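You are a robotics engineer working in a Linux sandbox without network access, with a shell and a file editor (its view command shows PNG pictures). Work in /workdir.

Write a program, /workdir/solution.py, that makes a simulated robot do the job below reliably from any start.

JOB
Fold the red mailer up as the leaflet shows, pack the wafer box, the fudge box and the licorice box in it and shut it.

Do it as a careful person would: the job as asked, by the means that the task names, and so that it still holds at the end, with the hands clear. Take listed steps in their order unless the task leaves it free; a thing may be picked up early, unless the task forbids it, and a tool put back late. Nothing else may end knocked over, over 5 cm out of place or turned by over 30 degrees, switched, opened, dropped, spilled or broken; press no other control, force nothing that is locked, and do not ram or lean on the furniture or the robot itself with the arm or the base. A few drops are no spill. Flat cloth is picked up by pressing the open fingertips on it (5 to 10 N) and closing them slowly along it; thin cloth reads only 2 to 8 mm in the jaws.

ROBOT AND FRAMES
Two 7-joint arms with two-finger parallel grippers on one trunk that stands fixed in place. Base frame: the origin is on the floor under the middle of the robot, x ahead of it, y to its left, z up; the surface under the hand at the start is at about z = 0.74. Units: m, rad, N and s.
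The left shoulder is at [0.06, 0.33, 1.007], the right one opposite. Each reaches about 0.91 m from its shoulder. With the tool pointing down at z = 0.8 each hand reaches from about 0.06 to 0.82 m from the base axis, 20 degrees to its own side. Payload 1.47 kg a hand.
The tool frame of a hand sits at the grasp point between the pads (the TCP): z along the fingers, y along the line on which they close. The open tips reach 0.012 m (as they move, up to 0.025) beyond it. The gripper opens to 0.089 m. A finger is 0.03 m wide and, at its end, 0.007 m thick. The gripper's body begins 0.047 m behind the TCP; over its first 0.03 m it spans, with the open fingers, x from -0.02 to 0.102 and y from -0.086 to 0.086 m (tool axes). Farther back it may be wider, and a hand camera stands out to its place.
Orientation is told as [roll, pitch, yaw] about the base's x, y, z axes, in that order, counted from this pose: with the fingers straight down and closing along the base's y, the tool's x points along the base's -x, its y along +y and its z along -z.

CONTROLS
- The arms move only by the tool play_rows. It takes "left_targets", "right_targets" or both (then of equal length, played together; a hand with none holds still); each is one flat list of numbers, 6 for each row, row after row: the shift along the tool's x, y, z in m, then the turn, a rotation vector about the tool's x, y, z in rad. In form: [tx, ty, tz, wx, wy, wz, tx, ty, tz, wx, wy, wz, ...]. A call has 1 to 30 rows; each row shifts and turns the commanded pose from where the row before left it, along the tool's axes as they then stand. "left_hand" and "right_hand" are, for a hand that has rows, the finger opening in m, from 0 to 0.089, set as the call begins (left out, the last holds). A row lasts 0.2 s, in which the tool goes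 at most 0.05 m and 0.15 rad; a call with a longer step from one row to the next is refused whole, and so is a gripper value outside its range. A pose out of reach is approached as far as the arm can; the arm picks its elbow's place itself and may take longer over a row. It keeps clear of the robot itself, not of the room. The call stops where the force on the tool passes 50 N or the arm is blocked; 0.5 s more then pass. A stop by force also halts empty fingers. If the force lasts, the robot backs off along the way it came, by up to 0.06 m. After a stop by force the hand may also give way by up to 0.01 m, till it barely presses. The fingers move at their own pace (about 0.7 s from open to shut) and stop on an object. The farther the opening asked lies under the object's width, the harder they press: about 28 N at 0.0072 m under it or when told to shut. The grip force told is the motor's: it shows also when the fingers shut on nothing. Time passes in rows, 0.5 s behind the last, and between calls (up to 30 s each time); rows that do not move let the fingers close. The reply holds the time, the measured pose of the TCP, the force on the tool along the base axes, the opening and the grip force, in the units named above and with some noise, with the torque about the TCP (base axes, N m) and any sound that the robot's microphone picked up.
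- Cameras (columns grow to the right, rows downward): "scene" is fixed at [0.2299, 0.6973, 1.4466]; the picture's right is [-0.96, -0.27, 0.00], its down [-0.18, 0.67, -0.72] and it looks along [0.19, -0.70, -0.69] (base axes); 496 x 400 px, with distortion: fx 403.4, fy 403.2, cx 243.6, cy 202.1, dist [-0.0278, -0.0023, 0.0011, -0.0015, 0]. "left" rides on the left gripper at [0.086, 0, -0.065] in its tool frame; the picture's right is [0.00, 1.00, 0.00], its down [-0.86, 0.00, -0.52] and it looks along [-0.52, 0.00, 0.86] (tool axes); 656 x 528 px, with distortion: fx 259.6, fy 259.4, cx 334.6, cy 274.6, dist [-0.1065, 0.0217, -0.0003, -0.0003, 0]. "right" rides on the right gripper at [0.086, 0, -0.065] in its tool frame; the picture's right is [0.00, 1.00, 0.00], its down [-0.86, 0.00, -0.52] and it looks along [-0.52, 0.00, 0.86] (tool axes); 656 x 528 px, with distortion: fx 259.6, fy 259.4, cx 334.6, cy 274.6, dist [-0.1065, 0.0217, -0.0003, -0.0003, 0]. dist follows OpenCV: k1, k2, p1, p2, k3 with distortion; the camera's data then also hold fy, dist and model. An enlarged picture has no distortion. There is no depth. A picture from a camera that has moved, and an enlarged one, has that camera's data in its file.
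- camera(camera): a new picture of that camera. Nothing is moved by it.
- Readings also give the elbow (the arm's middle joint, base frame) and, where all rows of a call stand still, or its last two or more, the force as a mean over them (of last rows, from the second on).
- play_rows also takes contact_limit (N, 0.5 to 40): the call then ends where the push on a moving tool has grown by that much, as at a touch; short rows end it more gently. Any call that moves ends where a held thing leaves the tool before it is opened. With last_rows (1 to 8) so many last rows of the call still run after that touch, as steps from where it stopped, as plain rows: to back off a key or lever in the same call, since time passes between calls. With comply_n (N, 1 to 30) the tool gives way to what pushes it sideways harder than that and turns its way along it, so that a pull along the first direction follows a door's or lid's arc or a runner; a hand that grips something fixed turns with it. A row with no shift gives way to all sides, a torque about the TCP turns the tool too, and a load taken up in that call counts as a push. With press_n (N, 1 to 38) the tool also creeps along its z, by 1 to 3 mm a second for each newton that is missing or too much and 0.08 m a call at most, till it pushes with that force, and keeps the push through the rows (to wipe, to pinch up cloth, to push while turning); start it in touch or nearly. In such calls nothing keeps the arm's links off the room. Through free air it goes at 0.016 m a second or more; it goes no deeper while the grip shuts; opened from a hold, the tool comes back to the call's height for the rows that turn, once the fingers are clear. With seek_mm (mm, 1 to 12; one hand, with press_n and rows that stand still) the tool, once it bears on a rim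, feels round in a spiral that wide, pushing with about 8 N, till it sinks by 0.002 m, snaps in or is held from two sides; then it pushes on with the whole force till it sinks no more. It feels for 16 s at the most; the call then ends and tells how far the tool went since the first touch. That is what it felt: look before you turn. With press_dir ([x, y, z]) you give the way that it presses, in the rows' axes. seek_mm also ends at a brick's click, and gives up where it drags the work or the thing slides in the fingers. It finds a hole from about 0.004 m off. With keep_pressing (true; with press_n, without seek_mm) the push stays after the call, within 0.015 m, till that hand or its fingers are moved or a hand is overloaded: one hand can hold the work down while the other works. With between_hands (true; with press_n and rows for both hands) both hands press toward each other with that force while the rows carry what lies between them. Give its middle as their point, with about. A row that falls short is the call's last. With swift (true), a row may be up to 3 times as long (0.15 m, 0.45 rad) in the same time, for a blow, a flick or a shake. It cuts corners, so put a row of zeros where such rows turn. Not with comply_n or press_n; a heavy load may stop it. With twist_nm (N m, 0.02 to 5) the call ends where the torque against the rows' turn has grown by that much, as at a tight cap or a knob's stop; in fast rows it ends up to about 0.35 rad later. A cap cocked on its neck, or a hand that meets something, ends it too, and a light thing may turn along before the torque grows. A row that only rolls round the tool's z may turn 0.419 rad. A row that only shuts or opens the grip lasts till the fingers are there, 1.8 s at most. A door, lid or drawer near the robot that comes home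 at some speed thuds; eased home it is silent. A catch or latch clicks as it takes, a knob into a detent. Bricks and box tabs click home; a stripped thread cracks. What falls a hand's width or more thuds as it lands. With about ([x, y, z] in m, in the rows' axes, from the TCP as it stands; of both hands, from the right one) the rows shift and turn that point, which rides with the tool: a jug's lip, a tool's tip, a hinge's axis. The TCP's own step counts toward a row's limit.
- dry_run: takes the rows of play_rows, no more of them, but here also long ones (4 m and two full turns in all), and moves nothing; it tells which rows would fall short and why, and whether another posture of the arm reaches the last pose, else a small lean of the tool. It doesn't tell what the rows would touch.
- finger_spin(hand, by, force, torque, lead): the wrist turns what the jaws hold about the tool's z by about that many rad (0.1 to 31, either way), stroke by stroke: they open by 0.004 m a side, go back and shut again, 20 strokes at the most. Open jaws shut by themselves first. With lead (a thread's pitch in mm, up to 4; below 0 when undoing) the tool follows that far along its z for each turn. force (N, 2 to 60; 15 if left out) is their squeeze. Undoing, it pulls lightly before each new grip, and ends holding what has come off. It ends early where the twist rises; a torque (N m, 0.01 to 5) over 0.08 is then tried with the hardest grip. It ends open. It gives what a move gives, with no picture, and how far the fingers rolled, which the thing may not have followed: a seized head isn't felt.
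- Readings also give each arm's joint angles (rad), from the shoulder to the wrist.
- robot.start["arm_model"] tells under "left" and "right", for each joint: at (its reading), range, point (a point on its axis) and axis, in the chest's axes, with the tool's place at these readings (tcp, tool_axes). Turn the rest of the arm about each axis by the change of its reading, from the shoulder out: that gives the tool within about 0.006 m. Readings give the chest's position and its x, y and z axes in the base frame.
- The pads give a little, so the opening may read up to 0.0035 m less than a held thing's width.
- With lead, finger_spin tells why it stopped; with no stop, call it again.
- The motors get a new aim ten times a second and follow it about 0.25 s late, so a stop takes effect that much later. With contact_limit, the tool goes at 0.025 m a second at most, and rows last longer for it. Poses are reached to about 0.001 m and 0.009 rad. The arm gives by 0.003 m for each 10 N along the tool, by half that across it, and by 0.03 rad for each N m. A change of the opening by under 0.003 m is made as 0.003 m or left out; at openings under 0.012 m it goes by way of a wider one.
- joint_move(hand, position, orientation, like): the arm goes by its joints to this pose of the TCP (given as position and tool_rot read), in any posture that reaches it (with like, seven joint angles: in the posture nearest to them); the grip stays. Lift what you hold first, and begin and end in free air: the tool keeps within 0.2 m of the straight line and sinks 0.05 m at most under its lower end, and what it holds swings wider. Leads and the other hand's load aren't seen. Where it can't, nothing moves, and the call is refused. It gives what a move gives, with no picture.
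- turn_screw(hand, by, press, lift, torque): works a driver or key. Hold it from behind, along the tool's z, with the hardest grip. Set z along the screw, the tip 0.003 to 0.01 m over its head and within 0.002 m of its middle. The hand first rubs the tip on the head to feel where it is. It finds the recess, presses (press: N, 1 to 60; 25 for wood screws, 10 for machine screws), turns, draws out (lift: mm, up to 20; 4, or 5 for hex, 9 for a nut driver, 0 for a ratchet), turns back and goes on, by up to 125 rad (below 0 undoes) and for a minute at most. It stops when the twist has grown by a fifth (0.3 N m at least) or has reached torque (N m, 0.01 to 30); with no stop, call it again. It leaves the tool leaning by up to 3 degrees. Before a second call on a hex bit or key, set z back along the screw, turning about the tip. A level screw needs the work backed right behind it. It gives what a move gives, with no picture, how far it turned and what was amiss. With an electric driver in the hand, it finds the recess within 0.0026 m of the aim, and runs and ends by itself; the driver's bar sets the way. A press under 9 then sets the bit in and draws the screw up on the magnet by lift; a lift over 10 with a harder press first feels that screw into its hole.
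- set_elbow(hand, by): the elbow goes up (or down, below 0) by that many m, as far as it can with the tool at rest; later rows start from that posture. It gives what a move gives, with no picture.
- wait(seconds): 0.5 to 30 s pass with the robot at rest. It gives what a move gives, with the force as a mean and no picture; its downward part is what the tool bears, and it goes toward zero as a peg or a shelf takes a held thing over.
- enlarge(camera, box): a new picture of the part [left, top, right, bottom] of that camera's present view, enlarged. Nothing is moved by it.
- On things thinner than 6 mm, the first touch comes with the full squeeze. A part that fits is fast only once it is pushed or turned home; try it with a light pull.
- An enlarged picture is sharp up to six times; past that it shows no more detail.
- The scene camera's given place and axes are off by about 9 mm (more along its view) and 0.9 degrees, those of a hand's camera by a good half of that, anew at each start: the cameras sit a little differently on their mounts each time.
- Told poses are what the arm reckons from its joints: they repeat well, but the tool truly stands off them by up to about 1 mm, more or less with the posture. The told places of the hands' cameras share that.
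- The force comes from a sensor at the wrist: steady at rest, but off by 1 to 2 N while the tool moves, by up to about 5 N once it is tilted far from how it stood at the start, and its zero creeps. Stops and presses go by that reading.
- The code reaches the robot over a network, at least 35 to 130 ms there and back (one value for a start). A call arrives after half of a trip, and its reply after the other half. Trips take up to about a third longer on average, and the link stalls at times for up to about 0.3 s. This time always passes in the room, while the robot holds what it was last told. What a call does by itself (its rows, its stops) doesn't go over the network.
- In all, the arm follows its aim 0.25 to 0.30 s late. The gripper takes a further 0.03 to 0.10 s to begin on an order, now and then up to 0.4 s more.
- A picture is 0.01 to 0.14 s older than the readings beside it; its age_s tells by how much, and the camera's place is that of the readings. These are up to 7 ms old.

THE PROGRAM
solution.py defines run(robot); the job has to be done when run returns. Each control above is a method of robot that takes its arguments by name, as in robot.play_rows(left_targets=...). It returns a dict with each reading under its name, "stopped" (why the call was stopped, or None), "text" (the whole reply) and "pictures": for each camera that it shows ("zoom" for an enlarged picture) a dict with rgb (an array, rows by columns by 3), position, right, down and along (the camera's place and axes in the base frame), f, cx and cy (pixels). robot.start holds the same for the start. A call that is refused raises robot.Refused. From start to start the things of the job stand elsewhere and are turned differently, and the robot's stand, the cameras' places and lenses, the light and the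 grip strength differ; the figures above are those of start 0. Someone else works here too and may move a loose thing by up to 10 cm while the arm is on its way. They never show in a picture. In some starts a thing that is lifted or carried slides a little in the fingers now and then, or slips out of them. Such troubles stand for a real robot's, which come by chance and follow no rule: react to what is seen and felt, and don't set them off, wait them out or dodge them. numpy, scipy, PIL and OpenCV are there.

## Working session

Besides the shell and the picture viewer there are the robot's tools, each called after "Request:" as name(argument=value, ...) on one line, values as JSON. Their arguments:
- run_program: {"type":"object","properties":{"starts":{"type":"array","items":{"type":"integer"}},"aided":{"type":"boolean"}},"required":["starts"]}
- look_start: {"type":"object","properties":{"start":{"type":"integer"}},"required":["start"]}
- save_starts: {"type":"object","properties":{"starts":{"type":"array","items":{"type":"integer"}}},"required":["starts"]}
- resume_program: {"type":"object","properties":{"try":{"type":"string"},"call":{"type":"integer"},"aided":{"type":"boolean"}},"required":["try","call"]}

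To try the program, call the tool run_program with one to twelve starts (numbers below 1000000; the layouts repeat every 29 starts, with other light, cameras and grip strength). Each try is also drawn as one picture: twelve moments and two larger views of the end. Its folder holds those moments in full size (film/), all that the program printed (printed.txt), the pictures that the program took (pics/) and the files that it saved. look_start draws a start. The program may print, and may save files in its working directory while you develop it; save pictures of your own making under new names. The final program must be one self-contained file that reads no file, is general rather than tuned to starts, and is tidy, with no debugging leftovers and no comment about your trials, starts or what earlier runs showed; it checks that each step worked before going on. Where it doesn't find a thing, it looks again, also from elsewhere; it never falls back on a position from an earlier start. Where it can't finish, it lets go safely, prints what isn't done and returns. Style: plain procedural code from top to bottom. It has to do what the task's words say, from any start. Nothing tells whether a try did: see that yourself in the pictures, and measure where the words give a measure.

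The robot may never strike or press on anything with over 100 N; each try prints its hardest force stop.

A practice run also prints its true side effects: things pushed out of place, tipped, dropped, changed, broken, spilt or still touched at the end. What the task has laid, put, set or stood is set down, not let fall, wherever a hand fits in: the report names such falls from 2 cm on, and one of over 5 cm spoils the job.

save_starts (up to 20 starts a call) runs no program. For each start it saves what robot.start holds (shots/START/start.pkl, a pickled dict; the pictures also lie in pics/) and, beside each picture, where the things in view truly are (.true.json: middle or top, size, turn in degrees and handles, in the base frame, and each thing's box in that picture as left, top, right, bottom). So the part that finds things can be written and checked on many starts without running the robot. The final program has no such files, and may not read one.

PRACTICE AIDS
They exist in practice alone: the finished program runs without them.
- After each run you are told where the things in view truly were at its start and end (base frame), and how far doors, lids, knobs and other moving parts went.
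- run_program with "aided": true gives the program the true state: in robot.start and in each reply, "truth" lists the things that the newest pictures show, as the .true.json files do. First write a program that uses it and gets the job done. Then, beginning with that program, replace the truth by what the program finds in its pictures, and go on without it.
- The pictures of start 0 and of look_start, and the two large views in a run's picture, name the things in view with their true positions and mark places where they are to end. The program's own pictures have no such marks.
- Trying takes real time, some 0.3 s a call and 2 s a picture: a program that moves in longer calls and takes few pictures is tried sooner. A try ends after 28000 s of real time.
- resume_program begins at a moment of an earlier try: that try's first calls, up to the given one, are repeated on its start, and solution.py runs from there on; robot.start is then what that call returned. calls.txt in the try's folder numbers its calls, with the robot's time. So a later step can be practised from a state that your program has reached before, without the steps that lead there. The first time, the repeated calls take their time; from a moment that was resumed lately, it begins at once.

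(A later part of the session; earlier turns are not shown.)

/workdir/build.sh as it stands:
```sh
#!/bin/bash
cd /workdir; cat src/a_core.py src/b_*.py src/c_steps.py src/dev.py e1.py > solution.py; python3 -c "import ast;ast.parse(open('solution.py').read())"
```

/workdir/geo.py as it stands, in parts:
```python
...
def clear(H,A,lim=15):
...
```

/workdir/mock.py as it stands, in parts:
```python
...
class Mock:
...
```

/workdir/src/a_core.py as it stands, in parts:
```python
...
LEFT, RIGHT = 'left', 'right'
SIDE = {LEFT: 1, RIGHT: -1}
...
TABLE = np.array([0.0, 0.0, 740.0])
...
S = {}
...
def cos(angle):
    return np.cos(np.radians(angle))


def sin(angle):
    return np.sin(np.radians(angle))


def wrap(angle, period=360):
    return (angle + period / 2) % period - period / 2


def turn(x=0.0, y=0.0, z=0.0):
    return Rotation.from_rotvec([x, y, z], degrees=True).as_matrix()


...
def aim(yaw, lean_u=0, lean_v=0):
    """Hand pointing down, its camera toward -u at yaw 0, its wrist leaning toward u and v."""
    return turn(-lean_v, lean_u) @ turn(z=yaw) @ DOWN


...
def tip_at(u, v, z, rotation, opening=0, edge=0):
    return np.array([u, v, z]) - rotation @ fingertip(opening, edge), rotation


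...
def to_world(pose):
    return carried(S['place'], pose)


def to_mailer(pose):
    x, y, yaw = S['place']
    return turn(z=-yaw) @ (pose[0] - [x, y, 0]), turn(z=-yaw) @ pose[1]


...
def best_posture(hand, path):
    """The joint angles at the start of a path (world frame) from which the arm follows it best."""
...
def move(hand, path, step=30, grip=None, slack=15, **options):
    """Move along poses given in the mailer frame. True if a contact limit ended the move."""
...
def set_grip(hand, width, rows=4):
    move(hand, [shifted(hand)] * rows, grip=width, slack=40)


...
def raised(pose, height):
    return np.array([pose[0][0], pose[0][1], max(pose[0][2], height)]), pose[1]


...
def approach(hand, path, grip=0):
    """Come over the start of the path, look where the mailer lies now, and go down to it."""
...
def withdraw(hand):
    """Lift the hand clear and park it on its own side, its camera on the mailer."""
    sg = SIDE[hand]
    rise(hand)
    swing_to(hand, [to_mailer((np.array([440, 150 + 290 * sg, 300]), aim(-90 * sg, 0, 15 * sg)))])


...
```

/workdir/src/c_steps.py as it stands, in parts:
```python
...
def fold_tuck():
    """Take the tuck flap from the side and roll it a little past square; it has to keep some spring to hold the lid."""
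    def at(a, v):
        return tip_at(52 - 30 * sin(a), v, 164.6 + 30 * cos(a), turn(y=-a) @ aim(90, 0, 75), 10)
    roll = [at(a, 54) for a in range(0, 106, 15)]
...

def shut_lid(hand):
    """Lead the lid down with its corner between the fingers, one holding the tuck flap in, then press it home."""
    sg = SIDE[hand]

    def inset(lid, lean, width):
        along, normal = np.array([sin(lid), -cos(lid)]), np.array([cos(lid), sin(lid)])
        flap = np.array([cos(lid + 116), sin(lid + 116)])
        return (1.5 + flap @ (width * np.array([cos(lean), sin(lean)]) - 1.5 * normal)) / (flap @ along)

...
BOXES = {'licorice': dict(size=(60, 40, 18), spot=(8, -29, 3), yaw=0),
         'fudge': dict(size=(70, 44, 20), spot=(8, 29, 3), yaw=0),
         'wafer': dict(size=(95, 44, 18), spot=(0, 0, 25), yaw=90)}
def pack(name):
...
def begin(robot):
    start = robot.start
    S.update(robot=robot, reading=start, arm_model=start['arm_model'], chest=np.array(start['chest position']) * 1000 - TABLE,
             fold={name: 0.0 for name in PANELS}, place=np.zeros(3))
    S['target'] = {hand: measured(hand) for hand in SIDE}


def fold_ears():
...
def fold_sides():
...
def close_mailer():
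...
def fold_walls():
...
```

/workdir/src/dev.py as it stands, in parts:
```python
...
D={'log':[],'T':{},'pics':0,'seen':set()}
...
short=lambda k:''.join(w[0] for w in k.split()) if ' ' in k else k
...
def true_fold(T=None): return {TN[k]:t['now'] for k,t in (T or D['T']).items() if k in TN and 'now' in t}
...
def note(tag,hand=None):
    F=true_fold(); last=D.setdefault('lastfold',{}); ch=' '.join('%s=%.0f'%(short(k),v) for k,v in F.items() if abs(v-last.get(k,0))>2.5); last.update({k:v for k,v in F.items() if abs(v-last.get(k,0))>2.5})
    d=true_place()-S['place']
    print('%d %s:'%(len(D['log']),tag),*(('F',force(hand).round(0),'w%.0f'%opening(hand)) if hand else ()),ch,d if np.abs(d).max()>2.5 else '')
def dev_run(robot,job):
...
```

```bash
cd /workdir; cat mock.py; cat tmp/m2.py; cat off.py
```

```text
# kinematic mock: runs the steps with a teleporting robot, records posture margins
import sys, pickle, numpy as np, time
src=''.join(open('/workdir/src/'+f).read() for f in ('a_core.py','b_model.py','c_steps.py'))
G={}; exec(src,G); globals().update({k:v for k,v in G.items() if not k.startswith('__')})
LOG=[]
class Mock:
    def __init__(s):
        s.start=pickle.load(open('/workdir/shots/4/start.pkl','rb')); s.r={k:v for k,v in s.start.items() if k!='pictures'}; s.r['text']='click'
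    def setp(s,h,p,R):
        s.r=dict(s.r); s.r[h+'_position']=p; s.r[h+'_tool_rot']=Rotation.from_matrix(R@DOWN).as_euler('xyz')
    def play_rows(s,**k):
        h='left' if 'left_targets' in k else 'right'; p=np.array(s.r[h+'_position']); R=Rotation.from_euler('xyz',s.r[h+'_tool_rot']).as_matrix()@DOWN
        rows=np.reshape(k[h+'_targets'],(-1,6))
        if 'contact_limit' in k: rows=rows[:max(1,len(rows)//2)]
        q=np.array([s.r[h+'_joint angles']]); m=9
        for r in rows:
            p=p+R@r[:3]; R=R@Rotation.from_rotvec(r[3:]).as_matrix()
            q,e=follow(h,q,(p*1000-TABLE,R),3); mm=(posture_margin(h,q)-e/10)[0]
            if mm<m: m=mm; qm=q[0]
        s.setp(h,p,R); s.r[h+'_joint angles']=q[0]; s.r['stopped']='touch' if 'contact_limit' in k else None
        if 'press_dir' in k: s.r[h+'_ft_force']=-10*R@k['press_dir']
        LOG.append((name(),h,m,qm)); return s.r
    def joint_move(s,hand,position,orientation,like):
        s.setp(hand,np.array(position),Rotation.from_euler('xyz',orientation).as_matrix()@DOWN); s.r[hand+'_joint angles']=like; return s.r
    def wait(s,seconds): return s.r
def name():
    f=sys._getframe(2); n=[]
    while f: n.append(f.f_code.co_name); f=f.f_back
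    n=[x for x in n if x not in('play','move','touch','approach','set_grip','press_down','<module>','main','trial','<lambda>')]
    return n[0] if n[0]!='pin' else 'pin:'+n[1]
G['look']=lambda *a,**k:None; G['note']=lambda *a,**k:None
def trial(place,fold,f):
    LOG.clear(); begin(Mock()); S['place']=np.array(place,float); S['fold'].update(fold); f()
    out={}
    for n,h,m,q in LOG:
        k=n+'/'+h[0]
        if k not in out or m<out[k][0]: out[k]=(m,q)
    return out
def show(tag,out,lim=0.35,q=False):
    print(tag,'min %.2f'%min(v[0] for v in out.values()),' '.join('%s=%.2f%s'%(k,v[0],np.round(v[1],1) if q else '') for k,v in out.items() if v[0]<lim),flush=True)
UP={'front':87,'back':87,'tuck':16}
import sys; sys.path.insert(0,'/workdir')
import geo
from mock import *
for a,under,lean in ((32,2,0),(42,3,0),(47,4,2),(52,5,5),(57,6,8),(62,8,12),(68,10,13),(74,12,15),(80,12,15),(86,12,15)):
    H=geo.hand(np.array([53+144*cos(a),115,144*sin(a)-under]),aim(19,0,lean),0,(15.4,0,24.2)); Rr=geo.hand(np.array([0,45,6.]),aim(0,-8,-20))
    print(a,geo.clear(H,{'back':a,'front':87},12),geo.clear(Rr,{'back':a,'front':87},12),geo.gap(H,Rr))
Lh=geo.hand(np.array([15,-20,8.]),aim(180,10,35))
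for out,ac,z,lean in ((120,20,0,-2),(87.5,20,48,0),(72,45,48,0),(53,68,49.5,0),(30,68,44,15),(9.4,68,24.6,31)):
    print(out,geo.gap(Lh,geo.hand(np.array([-out,-ac,z]),aim(180,-lean),0,(15.4,0,24.2))))
for a in (0,30,60,90,105):
    H=geo.hand(np.array([52-30*sin(a),54,164.6+30*cos(a)]),turn(y=-a)@aim(90,0,75),5); print(a,geo.clear(H,{'back':90,'front':90,'tuck':a,'outerL':90,'topL':90,'innerL':90,'bearL':90,'fearL':90},15))
for x,y in ((330,140),(350,220),(540,140),(550,200)): show('front %d %d'%(x,y),trial((x,y,0),{},fold_front_wall),q=True)
for x,y in ((330,140),(350,220),(500,140),(510,200)): show('back %d %d'%(x,y),trial((x,y,0),{'front':87},lambda:(start_back_wall(),fold_back_wall())),q=True)
for x,y in ((460,140),(470,220),(500,170),(530,200)): show('tuck %d %d'%(x,y),trial((x,y,0),{'front':90,'back':90},fold_tuck),q=True)
# offline access to the program's vision
import sys,glob,json,pickle,numpy as np,cv2,time
from PIL import Image
np.set_printoptions(precision=1,suppress=True,linewidth=200)
src=''.join(open(f).read() for f in ['/workdir/src/a_core.py']+sorted(glob.glob('/workdir/src/b_*.py'))+['/workdir/src/c_steps.py','/workdir/src/dev.py'])
exec(src,globals())
def loadpic(f):
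    c=json.load(open(f.replace('.png','.json'))); c['rgb']=np.array(Image.open(f).convert('RGB'))
    if c.get('dist') is None: c.pop('dist',None)
    n=f.split('_')[-1][:-4]; s=prepare('scene' if n=='zoom' else n,c); s['file']=f; return s
def reset(): S['mount']={c:np.zeros(6) for c in('left','right','scene')}; S['fold']={n:0. for n in PANELS}
def overlay(shot,place,fold,matches=True):
    im=np.clip(shot['rgb'],0,255).astype(np.uint8).copy(); m=silhouette(shot,place,fold)
    cv2.drawContours(im,cv2.findContours(m,cv2.RETR_LIST,cv2.CHAIN_APPROX_NONE)[0],-1,(0,255,255),1)
    if matches:
        for p in outline_matches(shot,place,fold,3)[2]: cv2.circle(im,tuple(int(round(x)) for x in p),1,(0,0,255),-1)
    return im
def topview(shot,place,ur,vr,res,z=3):
    u=np.arange(*ur,res); v=np.arange(vr[1],vr[0],-res); P=np.stack([*np.meshgrid(u,v),np.full((len(v),len(u)),z)],-1)@turn(z=place[2]).T+[place[0],place[1],0]
    return cv2.remap(shot['rgb'],project(shot,P).astype(np.float32),None,cv2.INTER_CUBIC)
def sheet(ims,cols,out,sc=1):
    h=max(i.shape[0] for i in ims); w=max(i.shape[1] for i in ims); M=np.zeros((h*((len(ims)+cols-1)//cols),w*cols,3),np.uint8)
    for k,i in enumerate(ims): M[k//cols*h:k//cols*h+i.shape[0],k%cols*w:k%cols*w+i.shape[1]]=np.clip(i,0,255)
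    Image.fromarray(cv2.resize(M,None,fx=sc,fy=sc,interpolation=cv2.INTER_AREA)).save(out)
reset()
```

```bash
cd /workdir && grep -n "def " lib.py | head -80; sed -n '/^def tuck/,/^def /p' lib.py; cat e1.py; tail -20 runs/076_start1/solution.py
```

```text
8:def rot_of(rpy): return Rot.from_euler('xyz', rpy).as_matrix() @ R0
9:def rpy_of(R): return Rot.from_matrix(R @ R0.T).as_euler('xyz')
10:def rv(v): return Rot.from_rotvec(v).as_matrix()
11:def rvec(R): return Rot.from_matrix(R).as_rotvec()
12:def cosd(a): return np.cos(np.radians(a))
13:def sind(a): return np.sin(np.radians(a))
15:def init(robot):
19:def meas(h): return np.array(S['st'][h+'_position']), rot_of(S['st'][h+'_tool_rot'])
20:def rows_for(pose, poses):
25:def interp(a,b,n):
28:def extra(r):
30:def move(h,poses,step=30,turn=0.12,grip=None,slack=0.015,**opts):
49:def wait(s=0.5):
51:def grip(h,g,rows=4): return move(h,[S[h]]*rows,grip=g)
52:def hold(h,n=20,rows=8,tilt=0.2,**kw):
57:def chain(h):
62:def fk(h,q):
67:def ik(h,p,R,q3=0.0):
78:def jump(h,pose,q3=0.0):
83:def ori(yaw,lean_u=0,lean_v=0):
85:def tip(u,v,z,O,t=(0,0,TIP)):
88:def tip_now(h,t=(0,0,TIP)):
90:def force(h): return S['M'].T@np.array(S['st'][h+'_ft_force'])
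91:def shift(h,du=0,dv=0,dz=0): return (S[h][0]+S['M']@np.array([du,dv,dz])/1000,S[h][1])
92:def tl(g): return (0,0,float(np.interp(g,[0,20,50,65,89],[24.2,25.2,22.8,19.7,12])))
93:def lead(O,d): return (15.4*np.sign(O[:,0]@np.array(d,float)),0,TIP)
94:def at(H,d,r,z,O,N): return tip(H[0]+d[0]*r,H[1]+d[1]*r,z,O,N)
95:def radial(h,H,d,N):
97:def place_hold(h,u,v,O,n=26,z=3,top=50,g=0):
102:def unhold(h,dz=80):
104:def first_lift(h,H,d,L,yaw,n=10,top=33,dz=-2,rows=16,stay=False):
118:def corner_at(th,L,depth):
122:def swing(h,H,d,L,O,N,a0,a1,z0,depth=15):
133:def truth(r=None):
135:def angles(r=None): return {SHORTN(k):t['now'] for k,t in truth(r).items() if 'now' in t}
136:def snap(cam='scene'):
138:def frame_from_truth():
146:def locate():
148:def rep(tag,h,t=(0,0,TIP)):
152:def post(h): print(h,np.array(S['st'][h+'_joint angles']),np.array(S['st'][h+'_elbow']))
153:def endpos():
156:def sweep(v,H,O,N,z0,angs,inter):
171:def W(h): return '%.1f/%.0f'%(S['st'][h+'_gripper_width']*1000,S['st'][h+'_gripper_force'])
172:def ear(h,s,th,gmin=10,dwell=3,log=False):
175:    def P(w,v,g,dz=0):
185:def base_hold(h,n=26):
188:def raise_side(h,log=True,n=14):
202:def roll_side(h,log=True):
212:def rim_hold(h,n=24):
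215:def wing(h,gmin=10,dwell=3,log=True):
228:def tuck(h,log=True):
233:def shut(h,log=True,tau=116):
235:    def P(lam,lean,g,s=None,dz=0):
256:def pack(name,c,yaw):
def tuck(h,log=True):
    O=ori(180); A=lambda t,d=0:tip(52.5-55.6*sind(t),0,164.6+55.6*cosd(t)+1.5*sind(t)-d,O)
    jump(h,A(15,-40)); post(h); move(h,[A(15,-8)],grip=0); move(h,[A(15,10)],step=1,contact_limit=2); rep('touch',h)
    move(h,[A(t,np.interp(t,[18,60],[3,0.5])) for t in (18,24,32,45,60,75,88,100)],step=5); rep('down',h)
    move(h,[A(80,-4),A(50,-6),A(40,-20)]); rep('rest',h)
def shut(h,log=True,tau=116):
look=true_look
def view(target,yaw,dist,tilt):
    """camera axis tilted `tilt` from the vertical, hitting target"""
    R=turn(z=yaw)@aim(0,31.1-tilt)
    cam=np.array(target,float)-dist*R@np.array([-0.517,0,0.856])
    return cam-R@np.array([86,0,-65.]),R
def job():
    print(S['place'],S['table'])
    for h in (RIGHT,LEFT):
        withdraw(OTHER[h]); sg=SIDE[h]
        for yaw,t,d,tilt in (((0,(60,0,0),300,25),(-90,(60,0,0),330,35),(90,(60,0,0),300,20),(180,(30,0,0),260,45),(0,(150,0,0),200,25)) if h==RIGHT else ((20,(60,0,0),300,25),(-90,(60,0,0),330,20),(90,(60,0,0),300,35),(180,(30,0,0),260,35),(20,(150,60,0),190,25),(-90,(0,120,0),180,15),(20,(-40,60,0),170,15))):
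            p=view(t,yaw,d,tilt); q,m=best_posture(h,[to_world(p)]); print(h,yaw,p[0],m)
            if m>0.1: swing_to(h,[p]); S['robot'].camera(camera=h)
    withdraw(LEFT); S['robot'].camera(camera='left'); S['robot'].camera(camera='right'); S['robot'].camera(camera='scene'); S['robot'].enlarge(camera='scene',box=[100,100,400,340])
def run(robot): dev_run(robot,job)
    F=true_fold(); last=D.setdefault('lastfold',{}); ch=' '.join('%s=%.0f'%(short(k),v) for k,v in F.items() if abs(v-last.get(k,0))>2.5); last.update({k:v for k,v in F.items() if abs(v-last.get(k,0))>2.5})
    d=true_place()-S['place']
    print('%d %s:'%(len(D['log']),tag),*(('F',force(hand).round(0),'w%.0f'%opening(hand)) if hand else ()),ch,d if np.abs(d).max()>2.5 else '')
def dev_run(robot,job):
    try:
        begin(wrap_robot(robot))
        if 'red mailer' in D['T']:
            S['place']=true_place(); k=int(np.argmin(np.linalg.norm(np.array(LAY)-S['place'][:2],axis=1))); S['table']=(EDGE[k]*1000,EDGE[k]*1000+480); S['boxes']=true_boxes(); S['fold'].update(true_fold())
        job()
    except Exception as e:
        print('FAILED',repr(e),[f.name+':%d'%f.lineno for f in traceback.extract_tb(e.__traceback__)][1:])
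    pickle.dump(D['log'],open('log.pkl','wb'))
look=true_look
def job():
    print(S['place'],S['table'])
    withdraw(RIGHT); fold_walls(); note('walls'); fold_ears(); note('ears'); fold_sides(); note('sides')
    for n in BOXES:
        pack(n); b=D['T'][n+' box']; print('  ',to_mailer((np.array(b['centre'])*1000-TABLE,np.eye(3)))[0],wrap(b['yaw']-S['place'][2],180),b['tilt'])
    withdraw(RIGHT); close_mailer(); S['robot'].camera(camera='scene'); note('end'); print({short(k):v for k,v in true_fold().items()})
def run(robot): dev_run(robot,job)
```

```bash
cd /workdir && cat geo.py && cat > tmp/m3.py <<'EOF'
import sys; sys.path.insert(0,'/workdir')
import geo
from mock import *
begin(Mock())
for hand in (LEFT,RIGHT):
  sg=SIDE[hand]
  for yaw in (90,-90):
    for lean in (0,20,40,60,75):
        res=[]
        for x,y in ((460,140),(470,220),(500,170),(530,200)):
            S['place']=np.array([x,y,0.])
            at=lambda a: tip_at(52-22*sin(a),sg*25,164.6+22*cos(a),turn(y=-a)@aim(yaw,0,sg*lean),10)
            path=[to_world(at(a)) for a in range(0,106,15)]
            res.append(best_posture(hand,[raised(path[0],310)]+path)[1])
        print(hand,yaw,lean,np.round(res,2))
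EOF
python3 tmp/m3.py
```

```text
import numpy as np, cv2
from scipy.spatial.transform import Rotation as Rot
def rv(v): return Rot.from_rotvec(v).as_matrix()
R0=np.diag([-1.,1,-1])
def ori(yaw,lean_u=0,lean_v=0):
    return rv(np.radians([-lean_v,lean_u,0.]))@rv([0,0,np.radians(yaw)])@R0
def sym(p): return p+[(u,-v) for u,v in p[::-1]]
PAN={'base':(None,None,None,[(-51.5,-93.4),(51.5,-93.4),(51.5,93.4),(-51.5,93.4)]),
 'front':('base',(-51.5,0),(0,1),sym([(-51.5,89.9),(-114,89.9)])),
 'back':('base',(51.5,0),(0,-1),sym([(51.5,89.9),(114.6,89.9)])),
 'lid':('back',(114.6,0),(0,-1),sym([(114.6,82.1),(214.5,82.1)])),
 'tuck':('lid',(214.5,0),(0,-1),sym([(214.5,77),(252,77),(264,71),(270,57)]))}
for n,s in (('L',1),('R',-1)):
    m=lambda p:[(u,s*v) for u,v in p]
    ear=[(54.5,89.9),(54.5,132),(58,135),(97,135),(110,112),(112,89.9)]
    PAN['bear'+n]=('back',(0,s*89.9),(s,0),m(ear))
    PAN['fear'+n]=('front',(0,s*89.9),(s,0),m([(-u,v) for u,v in ear]))
    PAN['wing'+n]=('lid',(0,s*82.1),(s,0),m([(117,82.1),(124,100),(140,119),(165,137),(192,137),(211,82.1)]))
    PAN['outer'+n]=('base',(0,s*93.4),(s,0),m([(-53,93.4),(53,93.4),(53,156.4),(-53,156.4)]))
    PAN['top'+n]=('outer'+n,(0,s*156.4),(s,0),m([(-50,156.4),(50,156.4),(50,163.2),(-50,163.2)]))
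    PAN['inner'+n]=('top'+n,(0,s*163.2),(s,0),m([(-49.5,163.2),(49.5,163.2),(46,224),(-46,224)]))
def frames(A):
    F={'base':(np.eye(3),np.array([0,0,1.5]))}
    for k,(par,piv,ax,_) in PAN.items():
        if par is None: continue
        R,t=F[par]; Q=rv(np.radians(A.get(k,0))*np.array([*ax,0.])); p=np.array([*piv,0.])
        F[k]=(R@Q,t+R@(p-Q@p))
    return F
def boxpts(x,y,z,st=3.):
    g=[np.linspace(a,b,max(2,int(abs(b-a)/st)+1)) for a,b in (x,y,z)]
    P=np.stack(np.meshgrid(*g,indexing='ij'),-1); m=np.zeros(P.shape[:3],bool)
    m[[0,-1]]=True; m[:,[0,-1]]=True; m[:,:,[0,-1]]=True
    return P[m]
def seg(a,b,hx,r):
    n=int(np.linalg.norm(np.subtract(a,b))/3)+2
    return np.vstack([boxpts((-hx,hx),(-r,r),(-r,r),5)+[0,*(np.array(a)+(np.subtract(b,a))*t)] for t in np.linspace(0,1,n)])
def tiplen(g): return np.interp(g,[0,20,50,65,89],[24.2,25.0,22.8,19.7,12])
def gripper(g=0):
    T=tiplen(g); parts={}
    el=np.array([np.interp(g,[0,45,89],[50,70,86]),np.interp(g,[0,45,89],[-36,-49,-66])])
    pad=np.vstack([boxpts((-15.4,15.4),(g/2,g/2+6),(T-38,T),2),boxpts((-9,9),(g/2+6,g/2+13),(T-38,T-9),2)])
    link=np.vstack([seg((g/2+10,T-44),(g/2+29,T-60),13,5),seg((g/2+29,T-60),el+[-5,-4],7,4),seg((g/2+9,T-44),(g/4+15,-50),14,5)])
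    parts['pad']=np.vstack([pad,pad*[1,-1,1]]); parts['link']=np.vstack([link,link*[1,-1,1]])
    b=[]
    for z in np.arange(-45,-290,-4.):
        hx=np.interp(z,[-150,-45],[37,24]); hy=np.interp(z,[-150,-100,-45],[40,50,51])
        t=np.linspace(0,2*np.pi,60); e=0.5 if z>-150 else 1
        b.append(np.c_[hx*np.sign(np.cos(t))*abs(np.cos(t))**e,hy*np.sign(np.sin(t))*abs(np.sin(t))**e,z+0*t])
    b.append(boxpts((-20,20),(-46,46),(-46,-45),5))
    parts['body']=np.vstack(b); parts['block']=boxpts((-57,-33),(-15,15),(-116,-80),4)
    c=boxpts((-13,13),(-15,15),(-13,13),4)@rv([0,-0.545,0]).T+[89.5,0,-80.5]
    st=np.array([[35+45*t,y,-122+30*t+dz] for t in np.linspace(0,1,14) for y in(-6,6) for dz in (-5,5)])
    parts['cam']=np.vstack([c,st])
    return parts
_G={}
def hand(p,O,g=0,t=None):
    if g not in _G: _G[g]=gripper(g)
    t=np.array([0,0,tiplen(g)]) if t is None else np.array(t)
    return {k:(P-t)@O.T+p for k,P in _G[g].items()}
def pdist(P,poly):
    poly=np.array(poly,float); a=poly; b=np.roll(poly,-1,0); d=b-a
    w=P[:,None,:2]-a; t=np.clip((w*d).sum(-1)/(d*d).sum(-1),0,1)
    e=np.linalg.norm(w-t[...,None]*d,axis=-1).min(1); cr=d[:,0]*w[...,1]-d[:,1]*w[...,0]
    e[(cr>=0).all(1)|(cr<=0).all(1)]=0
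    return np.hypot(e,np.maximum(abs(P[:,2])-1.5,0))
def clear(H,A,lim=15):
    F=frames(A); out={}
    for k,(R,t) in F.items():
        for n,P in H.items():
            d=pdist((P-t)@R,PAN[k][3]).min()
            if d<lim: out[n+'-'+k]=round(float(d),1)
    for n,P in H.items():
        if P[:,2].min()<lim: out[n+'-table']=round(float(P[:,2].min()),1)
    return out
def gap(H1,H2):
    from scipy.spatial import cKDTree
    return round(float(cKDTree(np.vstack(list(H1.values()))).query(np.vstack(list(H2.values())))[0].min()),1)
def draw(hands,A,s=1.3):
    F=frames(A); ims=[]
    for ex,ey,o in (([0,-1,0],[0,0,-1],(260,270)),([1,0,0],[0,0,-1],(220,270))):
        im=np.full((int(290*s),int(520*s),3),255,np.uint8); M=np.array([ex,ey]).T
        for H,c in zip(hands,((0,0,200),(0,140,0))):
            for x,y in ((np.vstack(list(H.values()))@M+o)*s).astype(int):
                if 0<=x<im.shape[1] and 0<=y<im.shape[0]: im[y,x]=c
        for k,(R,t) in F.items():
            P=np.c_[np.array(PAN[k][3]),np.zeros(len(PAN[k][3]))]@R.T+t
            cv2.polylines(im,[((P@M+o)*s).astype(np.int32)],True,(220,0,0),1)
        ims.append(im)
    return np.hstack(ims)
left 90 0 [0.24 0.12 0.3  0.34]
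left 90 20 [-0.85 -0.15 -0.28 -0.01]
left 90 40 [-0.1   0.24  0.2  -0.02]
left 90 60 [0.3  0.13 0.22 0.  ]
left 90 75 [-0.1   0.14 -0.2   0.04]
left -90 0 [-0.09 -0.08 -0.03  0.02]
left -90 20 [-0.31  0.11  0.1   0.33]
left -90 40 [0.22 0.28 0.35 0.46]
left -90 60 [0.44 0.55 0.59 0.7 ]
left -90 75 [0.66 0.7  0.7  0.7 ]
right 90 0 [-1.13 -2.91 -2.03 -4.86]
right 90 20 [-0.2  -0.43 -0.01 -0.36]
right 90 40 [-0.07  0.22  0.11  0.18]
right 90 60 [0.55 0.46 0.67 0.7 ]
right 90 75 [0.68 0.7  0.7  0.7 ]
right -90 0 [ 0.48 -2.79 -1.84 -4.78]
right -90 20 [0.61 0.6  0.65 0.21]
right -90 40 [-0.07  0.22  0.11  0.18]
right -90 60 [ 0.05  0.25  0.17 -0.06]
right -90 75 [ 0.16  0.3   0.31 -0.33]
```

```bash
cd /workdir && cat > tmp/m3.py <<'EOF'
import sys; sys.path.insert(0,'/workdir')
import geo
from mock import *
for lean in (65,75,82):
  for a in (0,30,60,75,90,105):
    H=geo.hand(np.array([52-36*sin(a),54,164.6+36*cos(a)]),turn(y=-a)@aim(-90,0,lean),5); print(lean,a,geo.clear(H,{'back':90,'front':90,'tuck':a,'outerL':90,'topL':90,'innerL':90,'bearL':90,'fearL':90},18))
EOF
python3 tmp/m3.py
```

```text
65 0 {'pad-tuck': 0.5}
65 30 {'pad-tuck': 0.5}
65 60 {'pad-tuck': 0.7, 'link-tuck': 18.0}
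65 75 {'pad-tuck': 0.8, 'link-tuck': 18.0}
65 90 {'pad-tuck': 0.9, 'link-tuck': 18.0}
65 105 {'pad-lid': 17.1, 'pad-tuck': 1.0}
75 0 {'pad-tuck': 0.5, 'link-tuck': 17.1}
75 30 {'pad-tuck': 0.5, 'link-tuck': 17.0}
75 60 {'pad-tuck': 0.7, 'link-tuck': 17.0}
75 75 {'pad-tuck': 0.8, 'link-tuck': 17.0}
75 90 {'pad-tuck': 0.9, 'link-tuck': 17.0}
75 105 {'pad-lid': 16.2, 'pad-tuck': 1.0, 'link-tuck': 17.0}
82 0 {'pad-tuck': 0.5, 'link-tuck': 16.7, 'cam-wingL': 16.3}
82 30 {'pad-tuck': 0.5, 'link-tuck': 16.7}
82 60 {'pad-tuck': 0.7, 'link-tuck': 16.7}
82 75 {'pad-tuck': 0.8, 'link-tuck': 16.7}
82 90 {'pad-tuck': 0.9, 'link-tuck': 16.8}
82 105 {'pad-lid': 15.8, 'pad-tuck': 1.0, 'link-tuck': 16.8, 'body-wingL': 11.1}
```

```bash
cd /workdir && python3 - <<'EOF'
s=open('src/c_steps.py').read()
old=s[s.index("    def at(a, v):\n        return tip_at(52 - 30"):s.index("def shut_lid")]
new='''    at = lambda a, v: tip_at(52 - 34 * sin(a), v, 164.6 + 34 * cos(a), turn(y=-a) @ aim(-90, 0, 73), 10)
    roll = [at(a, 54) for a in np.linspace(0, 106, 8)]
    approach(LEFT, [at(0, 130)] + roll + [at(50, 130)], grip=40)
    move(LEFT, roll[:1], step=15)
    set_grip(LEFT, 6)
    move(LEFT, roll)
    note('tuck', LEFT)
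    move(LEFT, [at(75, 54), at(52, 54)])
    set_grip(LEFT, 30)
    move(LEFT, [at(52, 130), at(52, 170)])
    note('tuck rest', LEFT)


'''
open('src/c_steps.py','w').write(s.replace(old,new))
EOF
cp e1.py tmp/e1_survey.py
cat > e1.py <<'EOF'
look=true_look
def job():
    print(S['place'],S['table'])
    withdraw(RIGHT); fold_walls(); note('walls'); fold_ears(); note('ears'); fold_sides(); note('sides')
    for n in BOXES:
        pack(n); b=D['T'][n+' box']; print('  ',to_mailer((np.array(b['centre'])*1000-TABLE,np.eye(3)))[0],wrap(b['yaw']-S['place'][2],180),b['tilt'])
    withdraw(RIGHT); close_mailer(); S['robot'].camera(camera='scene'); note('end'); print({short(k):v for k,v in true_fold().items()})
def run(robot): dev_run(robot,job)
EOF
./build.sh
```

```text
(no output)
```

Request:
run_program(starts=[1], aided=true)

```text
start 1: the program ran to its end; ended at 802 s after 393 calls; force stops 0; side effects: none; picture: runs/078_start1/film.png
truly, at the start (base frame, m): red mailer middle [0.559, 0.11, 0.741], turned -39.0 degrees; wafer box middle [0.673, -0.379, 0.758], turned -134.0 degrees; red mailer inside top [0.562, 0.113, 0.743], turned -39.0 degrees; fudge box middle [0.607, -0.325, 0.759], turned -129.0 degrees; licorice box middle [0.542, -0.271, 0.758], turned -124.0 degrees; red mailer left front ear middle [0.421, 0.117, 0.741], turned to -0.0 degrees (shut 90.0, open 0.0); red mailer front wall middle [0.507, 0.045, 0.741], turned to 0.0 degrees (shut 90.0, open 0.0); red mailer left outer wall middle [0.462, 0.188, 0.741], turned to -0.0 degrees (shut 90.0, open 0.0); red mailer left wall top middle [0.435, 0.21, 0.741], turned to -0.0 degrees (shut 90.0, open 0.0); red mailer left inner wall middle [0.409, 0.231, 0.741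], turned to -0.0 degrees (shut 90.0, open 0.0); red mailer left back ear middle [0.523, 0.244, 0.741], turned to 0.0 degrees (shut 90.0, open 0.0); red mailer right front ear middle [0.596, -0.025, 0.741], turned to -0.0 degrees (shut 90.0, open 0.0); red mailer back wall middle [0.612, 0.174, 0.741], turned to -0.0 degrees (shut 90.0, open 0.0); treat board middle [0.607, -0.325, 0.744], turned -129.0 degrees; red mailer right outer wall middle [0.657, 0.031, 0.741], turned to -0.0 degrees (shut 90.0, open 0.0); red mailer left lid wing middle [0.581, 0.303, 0.741], turned to 0.0 degrees (shut 90.0, open 0.0)
truly, at the end (base frame, m): red mailer middle [0.474, 0.182, 0.741], turned -62.0 degrees; wafer box middle [0.476, 0.187, 0.772], turned 120.0 degrees; red mailer inside top [0.477, 0.184, 0.743], turned -62.0 degrees; fudge box middle [0.466, 0.212, 0.753], turned 29.0 degrees; licorice box middle [0.495, 0.16, 0.752], turned 28.0 degrees; red mailer left lid wing middle [0.434, 0.28, 0.834], turned to -7.0 degrees (shut 90.0, open 0.0); red mailer left inner wall middle [0.419, 0.287, 0.795], turned to 85.7 degrees (shut 90.0, open 0.0); red mailer left wall top middle [0.406, 0.311, 0.781], turned to 38.8 degrees (shut 90.0, open 0.0); red mailer left back ear middle [0.458, 0.273, 0.771], turned to 95.8 degrees (shut 90.0, open 0.0); red mailer left outer wall middle [0.418, 0.288, 0.76], turned to 34.7 degrees (shut 90.0, open 0.0); red mailer lid middle [0.481, 0.186, 0.832], turned to 55.0 degrees (shut 90.0, open 0.0); red mailer right lid wing middle [0.508, 0.11, 0.813], turned to 95.2 degrees (shut 90.0, open 0.0); red mailer tuck flap middle [0.423, 0.156, 0.846], turned to 63.0 degrees (shut 90.0, open 0.0); red mailer right front ear middle [0.455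, 0.045, 0.749], turned to -0.8 degrees (shut 90.0, open 0.0); red mailer right wall top middle [0.516, 0.102, 0.805], turned to 85.8 degrees (shut 90.0, open 0.0); red mailer left front ear middle [0.35, 0.244, 0.749], turned to -0.9 degrees (shut 90.0, open 0.0)
truly, parts that move: red mailer left front ear turns from 90 (shut) to 0 (open) degrees: -0 at the start, -1.2 to -0 on the way, -0.9 at the end; red mailer front wall turns from 90 (shut) to 0 (open) degrees: 0 at the start, 0 to 33.9 on the way, 14.7 at the end; red mailer left outer wall turns from 90 (shut) to 0 (open) degrees: -0 at the start, -0 to 90.5 on the way, 34.7 at the end; red mailer left wall top turns from 90 (shut) to 0 (open) degrees: -0 at the start, -0.2 to 66.7 on the way, 38.8 at the end; red mailer left inner wall turns from 90 (shut) to 0 (open) degrees: -0 at the start, -0 to 139.5 on the way, 85.7 at the end; red mailer left back ear turns from 90 (shut) to 0 (open) degrees: 0 at the start, -6.7 to 167.5 on the way, 95.8 at the end; red mailer right front ear turns from 90 (shut) to 0 (open) degrees: -0 at the start, -1.3 to -0 on the way, -0.8 at the end; red mailer back wall turns from 90 (shut) to 0 (open) degrees: -0 at the start, -0 to 144.3 on the way, 91.2 at the end
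[559.  110.   51.1] (395.0, 845.0)
  moved [8.  8.  1.4] -> [543.  178.    1.4]
30 peel out 0.4 floor -0.2: F [-13.  -3.   4.] w0 front=34 [7.  2.  0.1]
31 front up: F [ 0. -0. -0.] w0 front=20 [7.  2.  0.1]
32 front over: F [-0. -0.  0.] w0  [7.  2.  0.1]
  moved [10.7 -1.   3.8] -> [499.  169.    3.8]
66 peel out 0.4 floor -0.8: F [-0.  0. -1.] w0  
74 peel out 0.1 floor -2.5: F [-0.  0.  0.] w0  
82 peel out 0.5 floor -5.6: F [ 3. -0. -1.] w0 back=22 lw=10 lid=11 
83 back up: F [ 1. -0.  0.] w0 back=79 
100 back 135: F [0. 1. 1.] w0 back=130 lw=0 lid=7 
101 back over: F [ 4.  0. 10.] w0 back=140 rbe=-5 
108 walls: lbe=-7 back=85 lid=1 
126 ear: F [-2.  0.  3.] w10 back=91 rbe=165 
138 ear: F [-0. -0.  1.] w10 front=15 back=83 rbe=94 [11.  10.   7.3]
  moved [11.  10.   7.3] -> [510.  178.   11.1]
162 ear: F [-2. -2.  4.] w10 lbe=168 back=92 lw=-3 lid=-1 
174 ear: F [-1. -2.  2.] w10 lbe=96 back=85 [ 3.   0.  -1.3]
178 ears:  
188 peel out -0.2 floor -0.5: F [-2. 11.  5.] w0 lt=13 li=21 
190 side up: F [ 0. -2.  5.] w0 lo=90 li=69 
212 peel out 0.5 floor -0.1: F [ -3. -13.   6.] w0 lo=48 lt=2 li=37 rt=13 ri=21 
214 side up: F [ 0. -0.  3.] w0 ro=82 rt=11 ri=85 
  [235] heard: click
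237 rolled z6 True: F [-9. -3. 23.] w10 back=88 ro=90 rt=87 rbe=89 ri=94 
261 rolled z6 False: F [-6.  9. 39.] w9 lo=90 lt=67 li=113 lbe=90 
269 sides: lo=52 lt=36 li=74 
276 picked licorice: F [ 0. -0. -1.] w40  
280 down licorice: F [-0.  0.  0.] w40  
   [ 10.  -29.2  12. ] -0.21062177354997402 0
291 picked fudge: F [ 0. -0. -1.] w44  
295 down fudge: F [-1. -0. -0.] w44 lo=46 li=84 
   [ 7.3 29.2 13. ] 0.789378226450026 0
306 picked wafer: F [ 0.  0. -1.] w43 lo=43 li=74 
310 down wafer: F [-1.  0.  0.] w43  
   [ 2.1  0.6 32. ] -88.21062177354997 2
334 wing: F [ 1. -3.  1.] w9 lo=40 lt=46 li=78 lbe=100 rw=166 
354 tuck: F [-3. -1.  5.] w6 lt=36 li=74 lbe=96 lid=2 tuck=101 rw=95 
357 tuck rest: F [-1. -1.  2.] w30 tuck=49 
369 wing: F [-1. -1.  2.] w9 back=91 lw=1 [-35.    5.   16.8]
  moved [-35.    5.   17.7] -> [482.  186.   28.1]
381 entered: F [-1.  2.  4.] w42 lw=-13 lid=71 tuck=69 
385 pressed: F [ 3.  4. 10.] w60 lw=-20 lid=87 tuck=63 [-7.  -4.  -0.4]
  moved [-8.  -4.  -0.3] -> [474.  182.   27.9]
393 end: lo=35 lt=39 li=86 lw=-7 lid=55 
{'lfe': -0.9, 'front': 14.7, 'lo': 34.7, 'lt': 38.8, 'li': 85.7, 'lbe': 95.8, 'rfe': -0.8, 'back': 91.2, 'ro': 89.6, 'lw': -7.0, 'rt': 85.8, 'lid': 55.0, 'tuck': 63.0, 'rbe': 89.5, 'ri': 93.6, 'rw': 95.2}
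```

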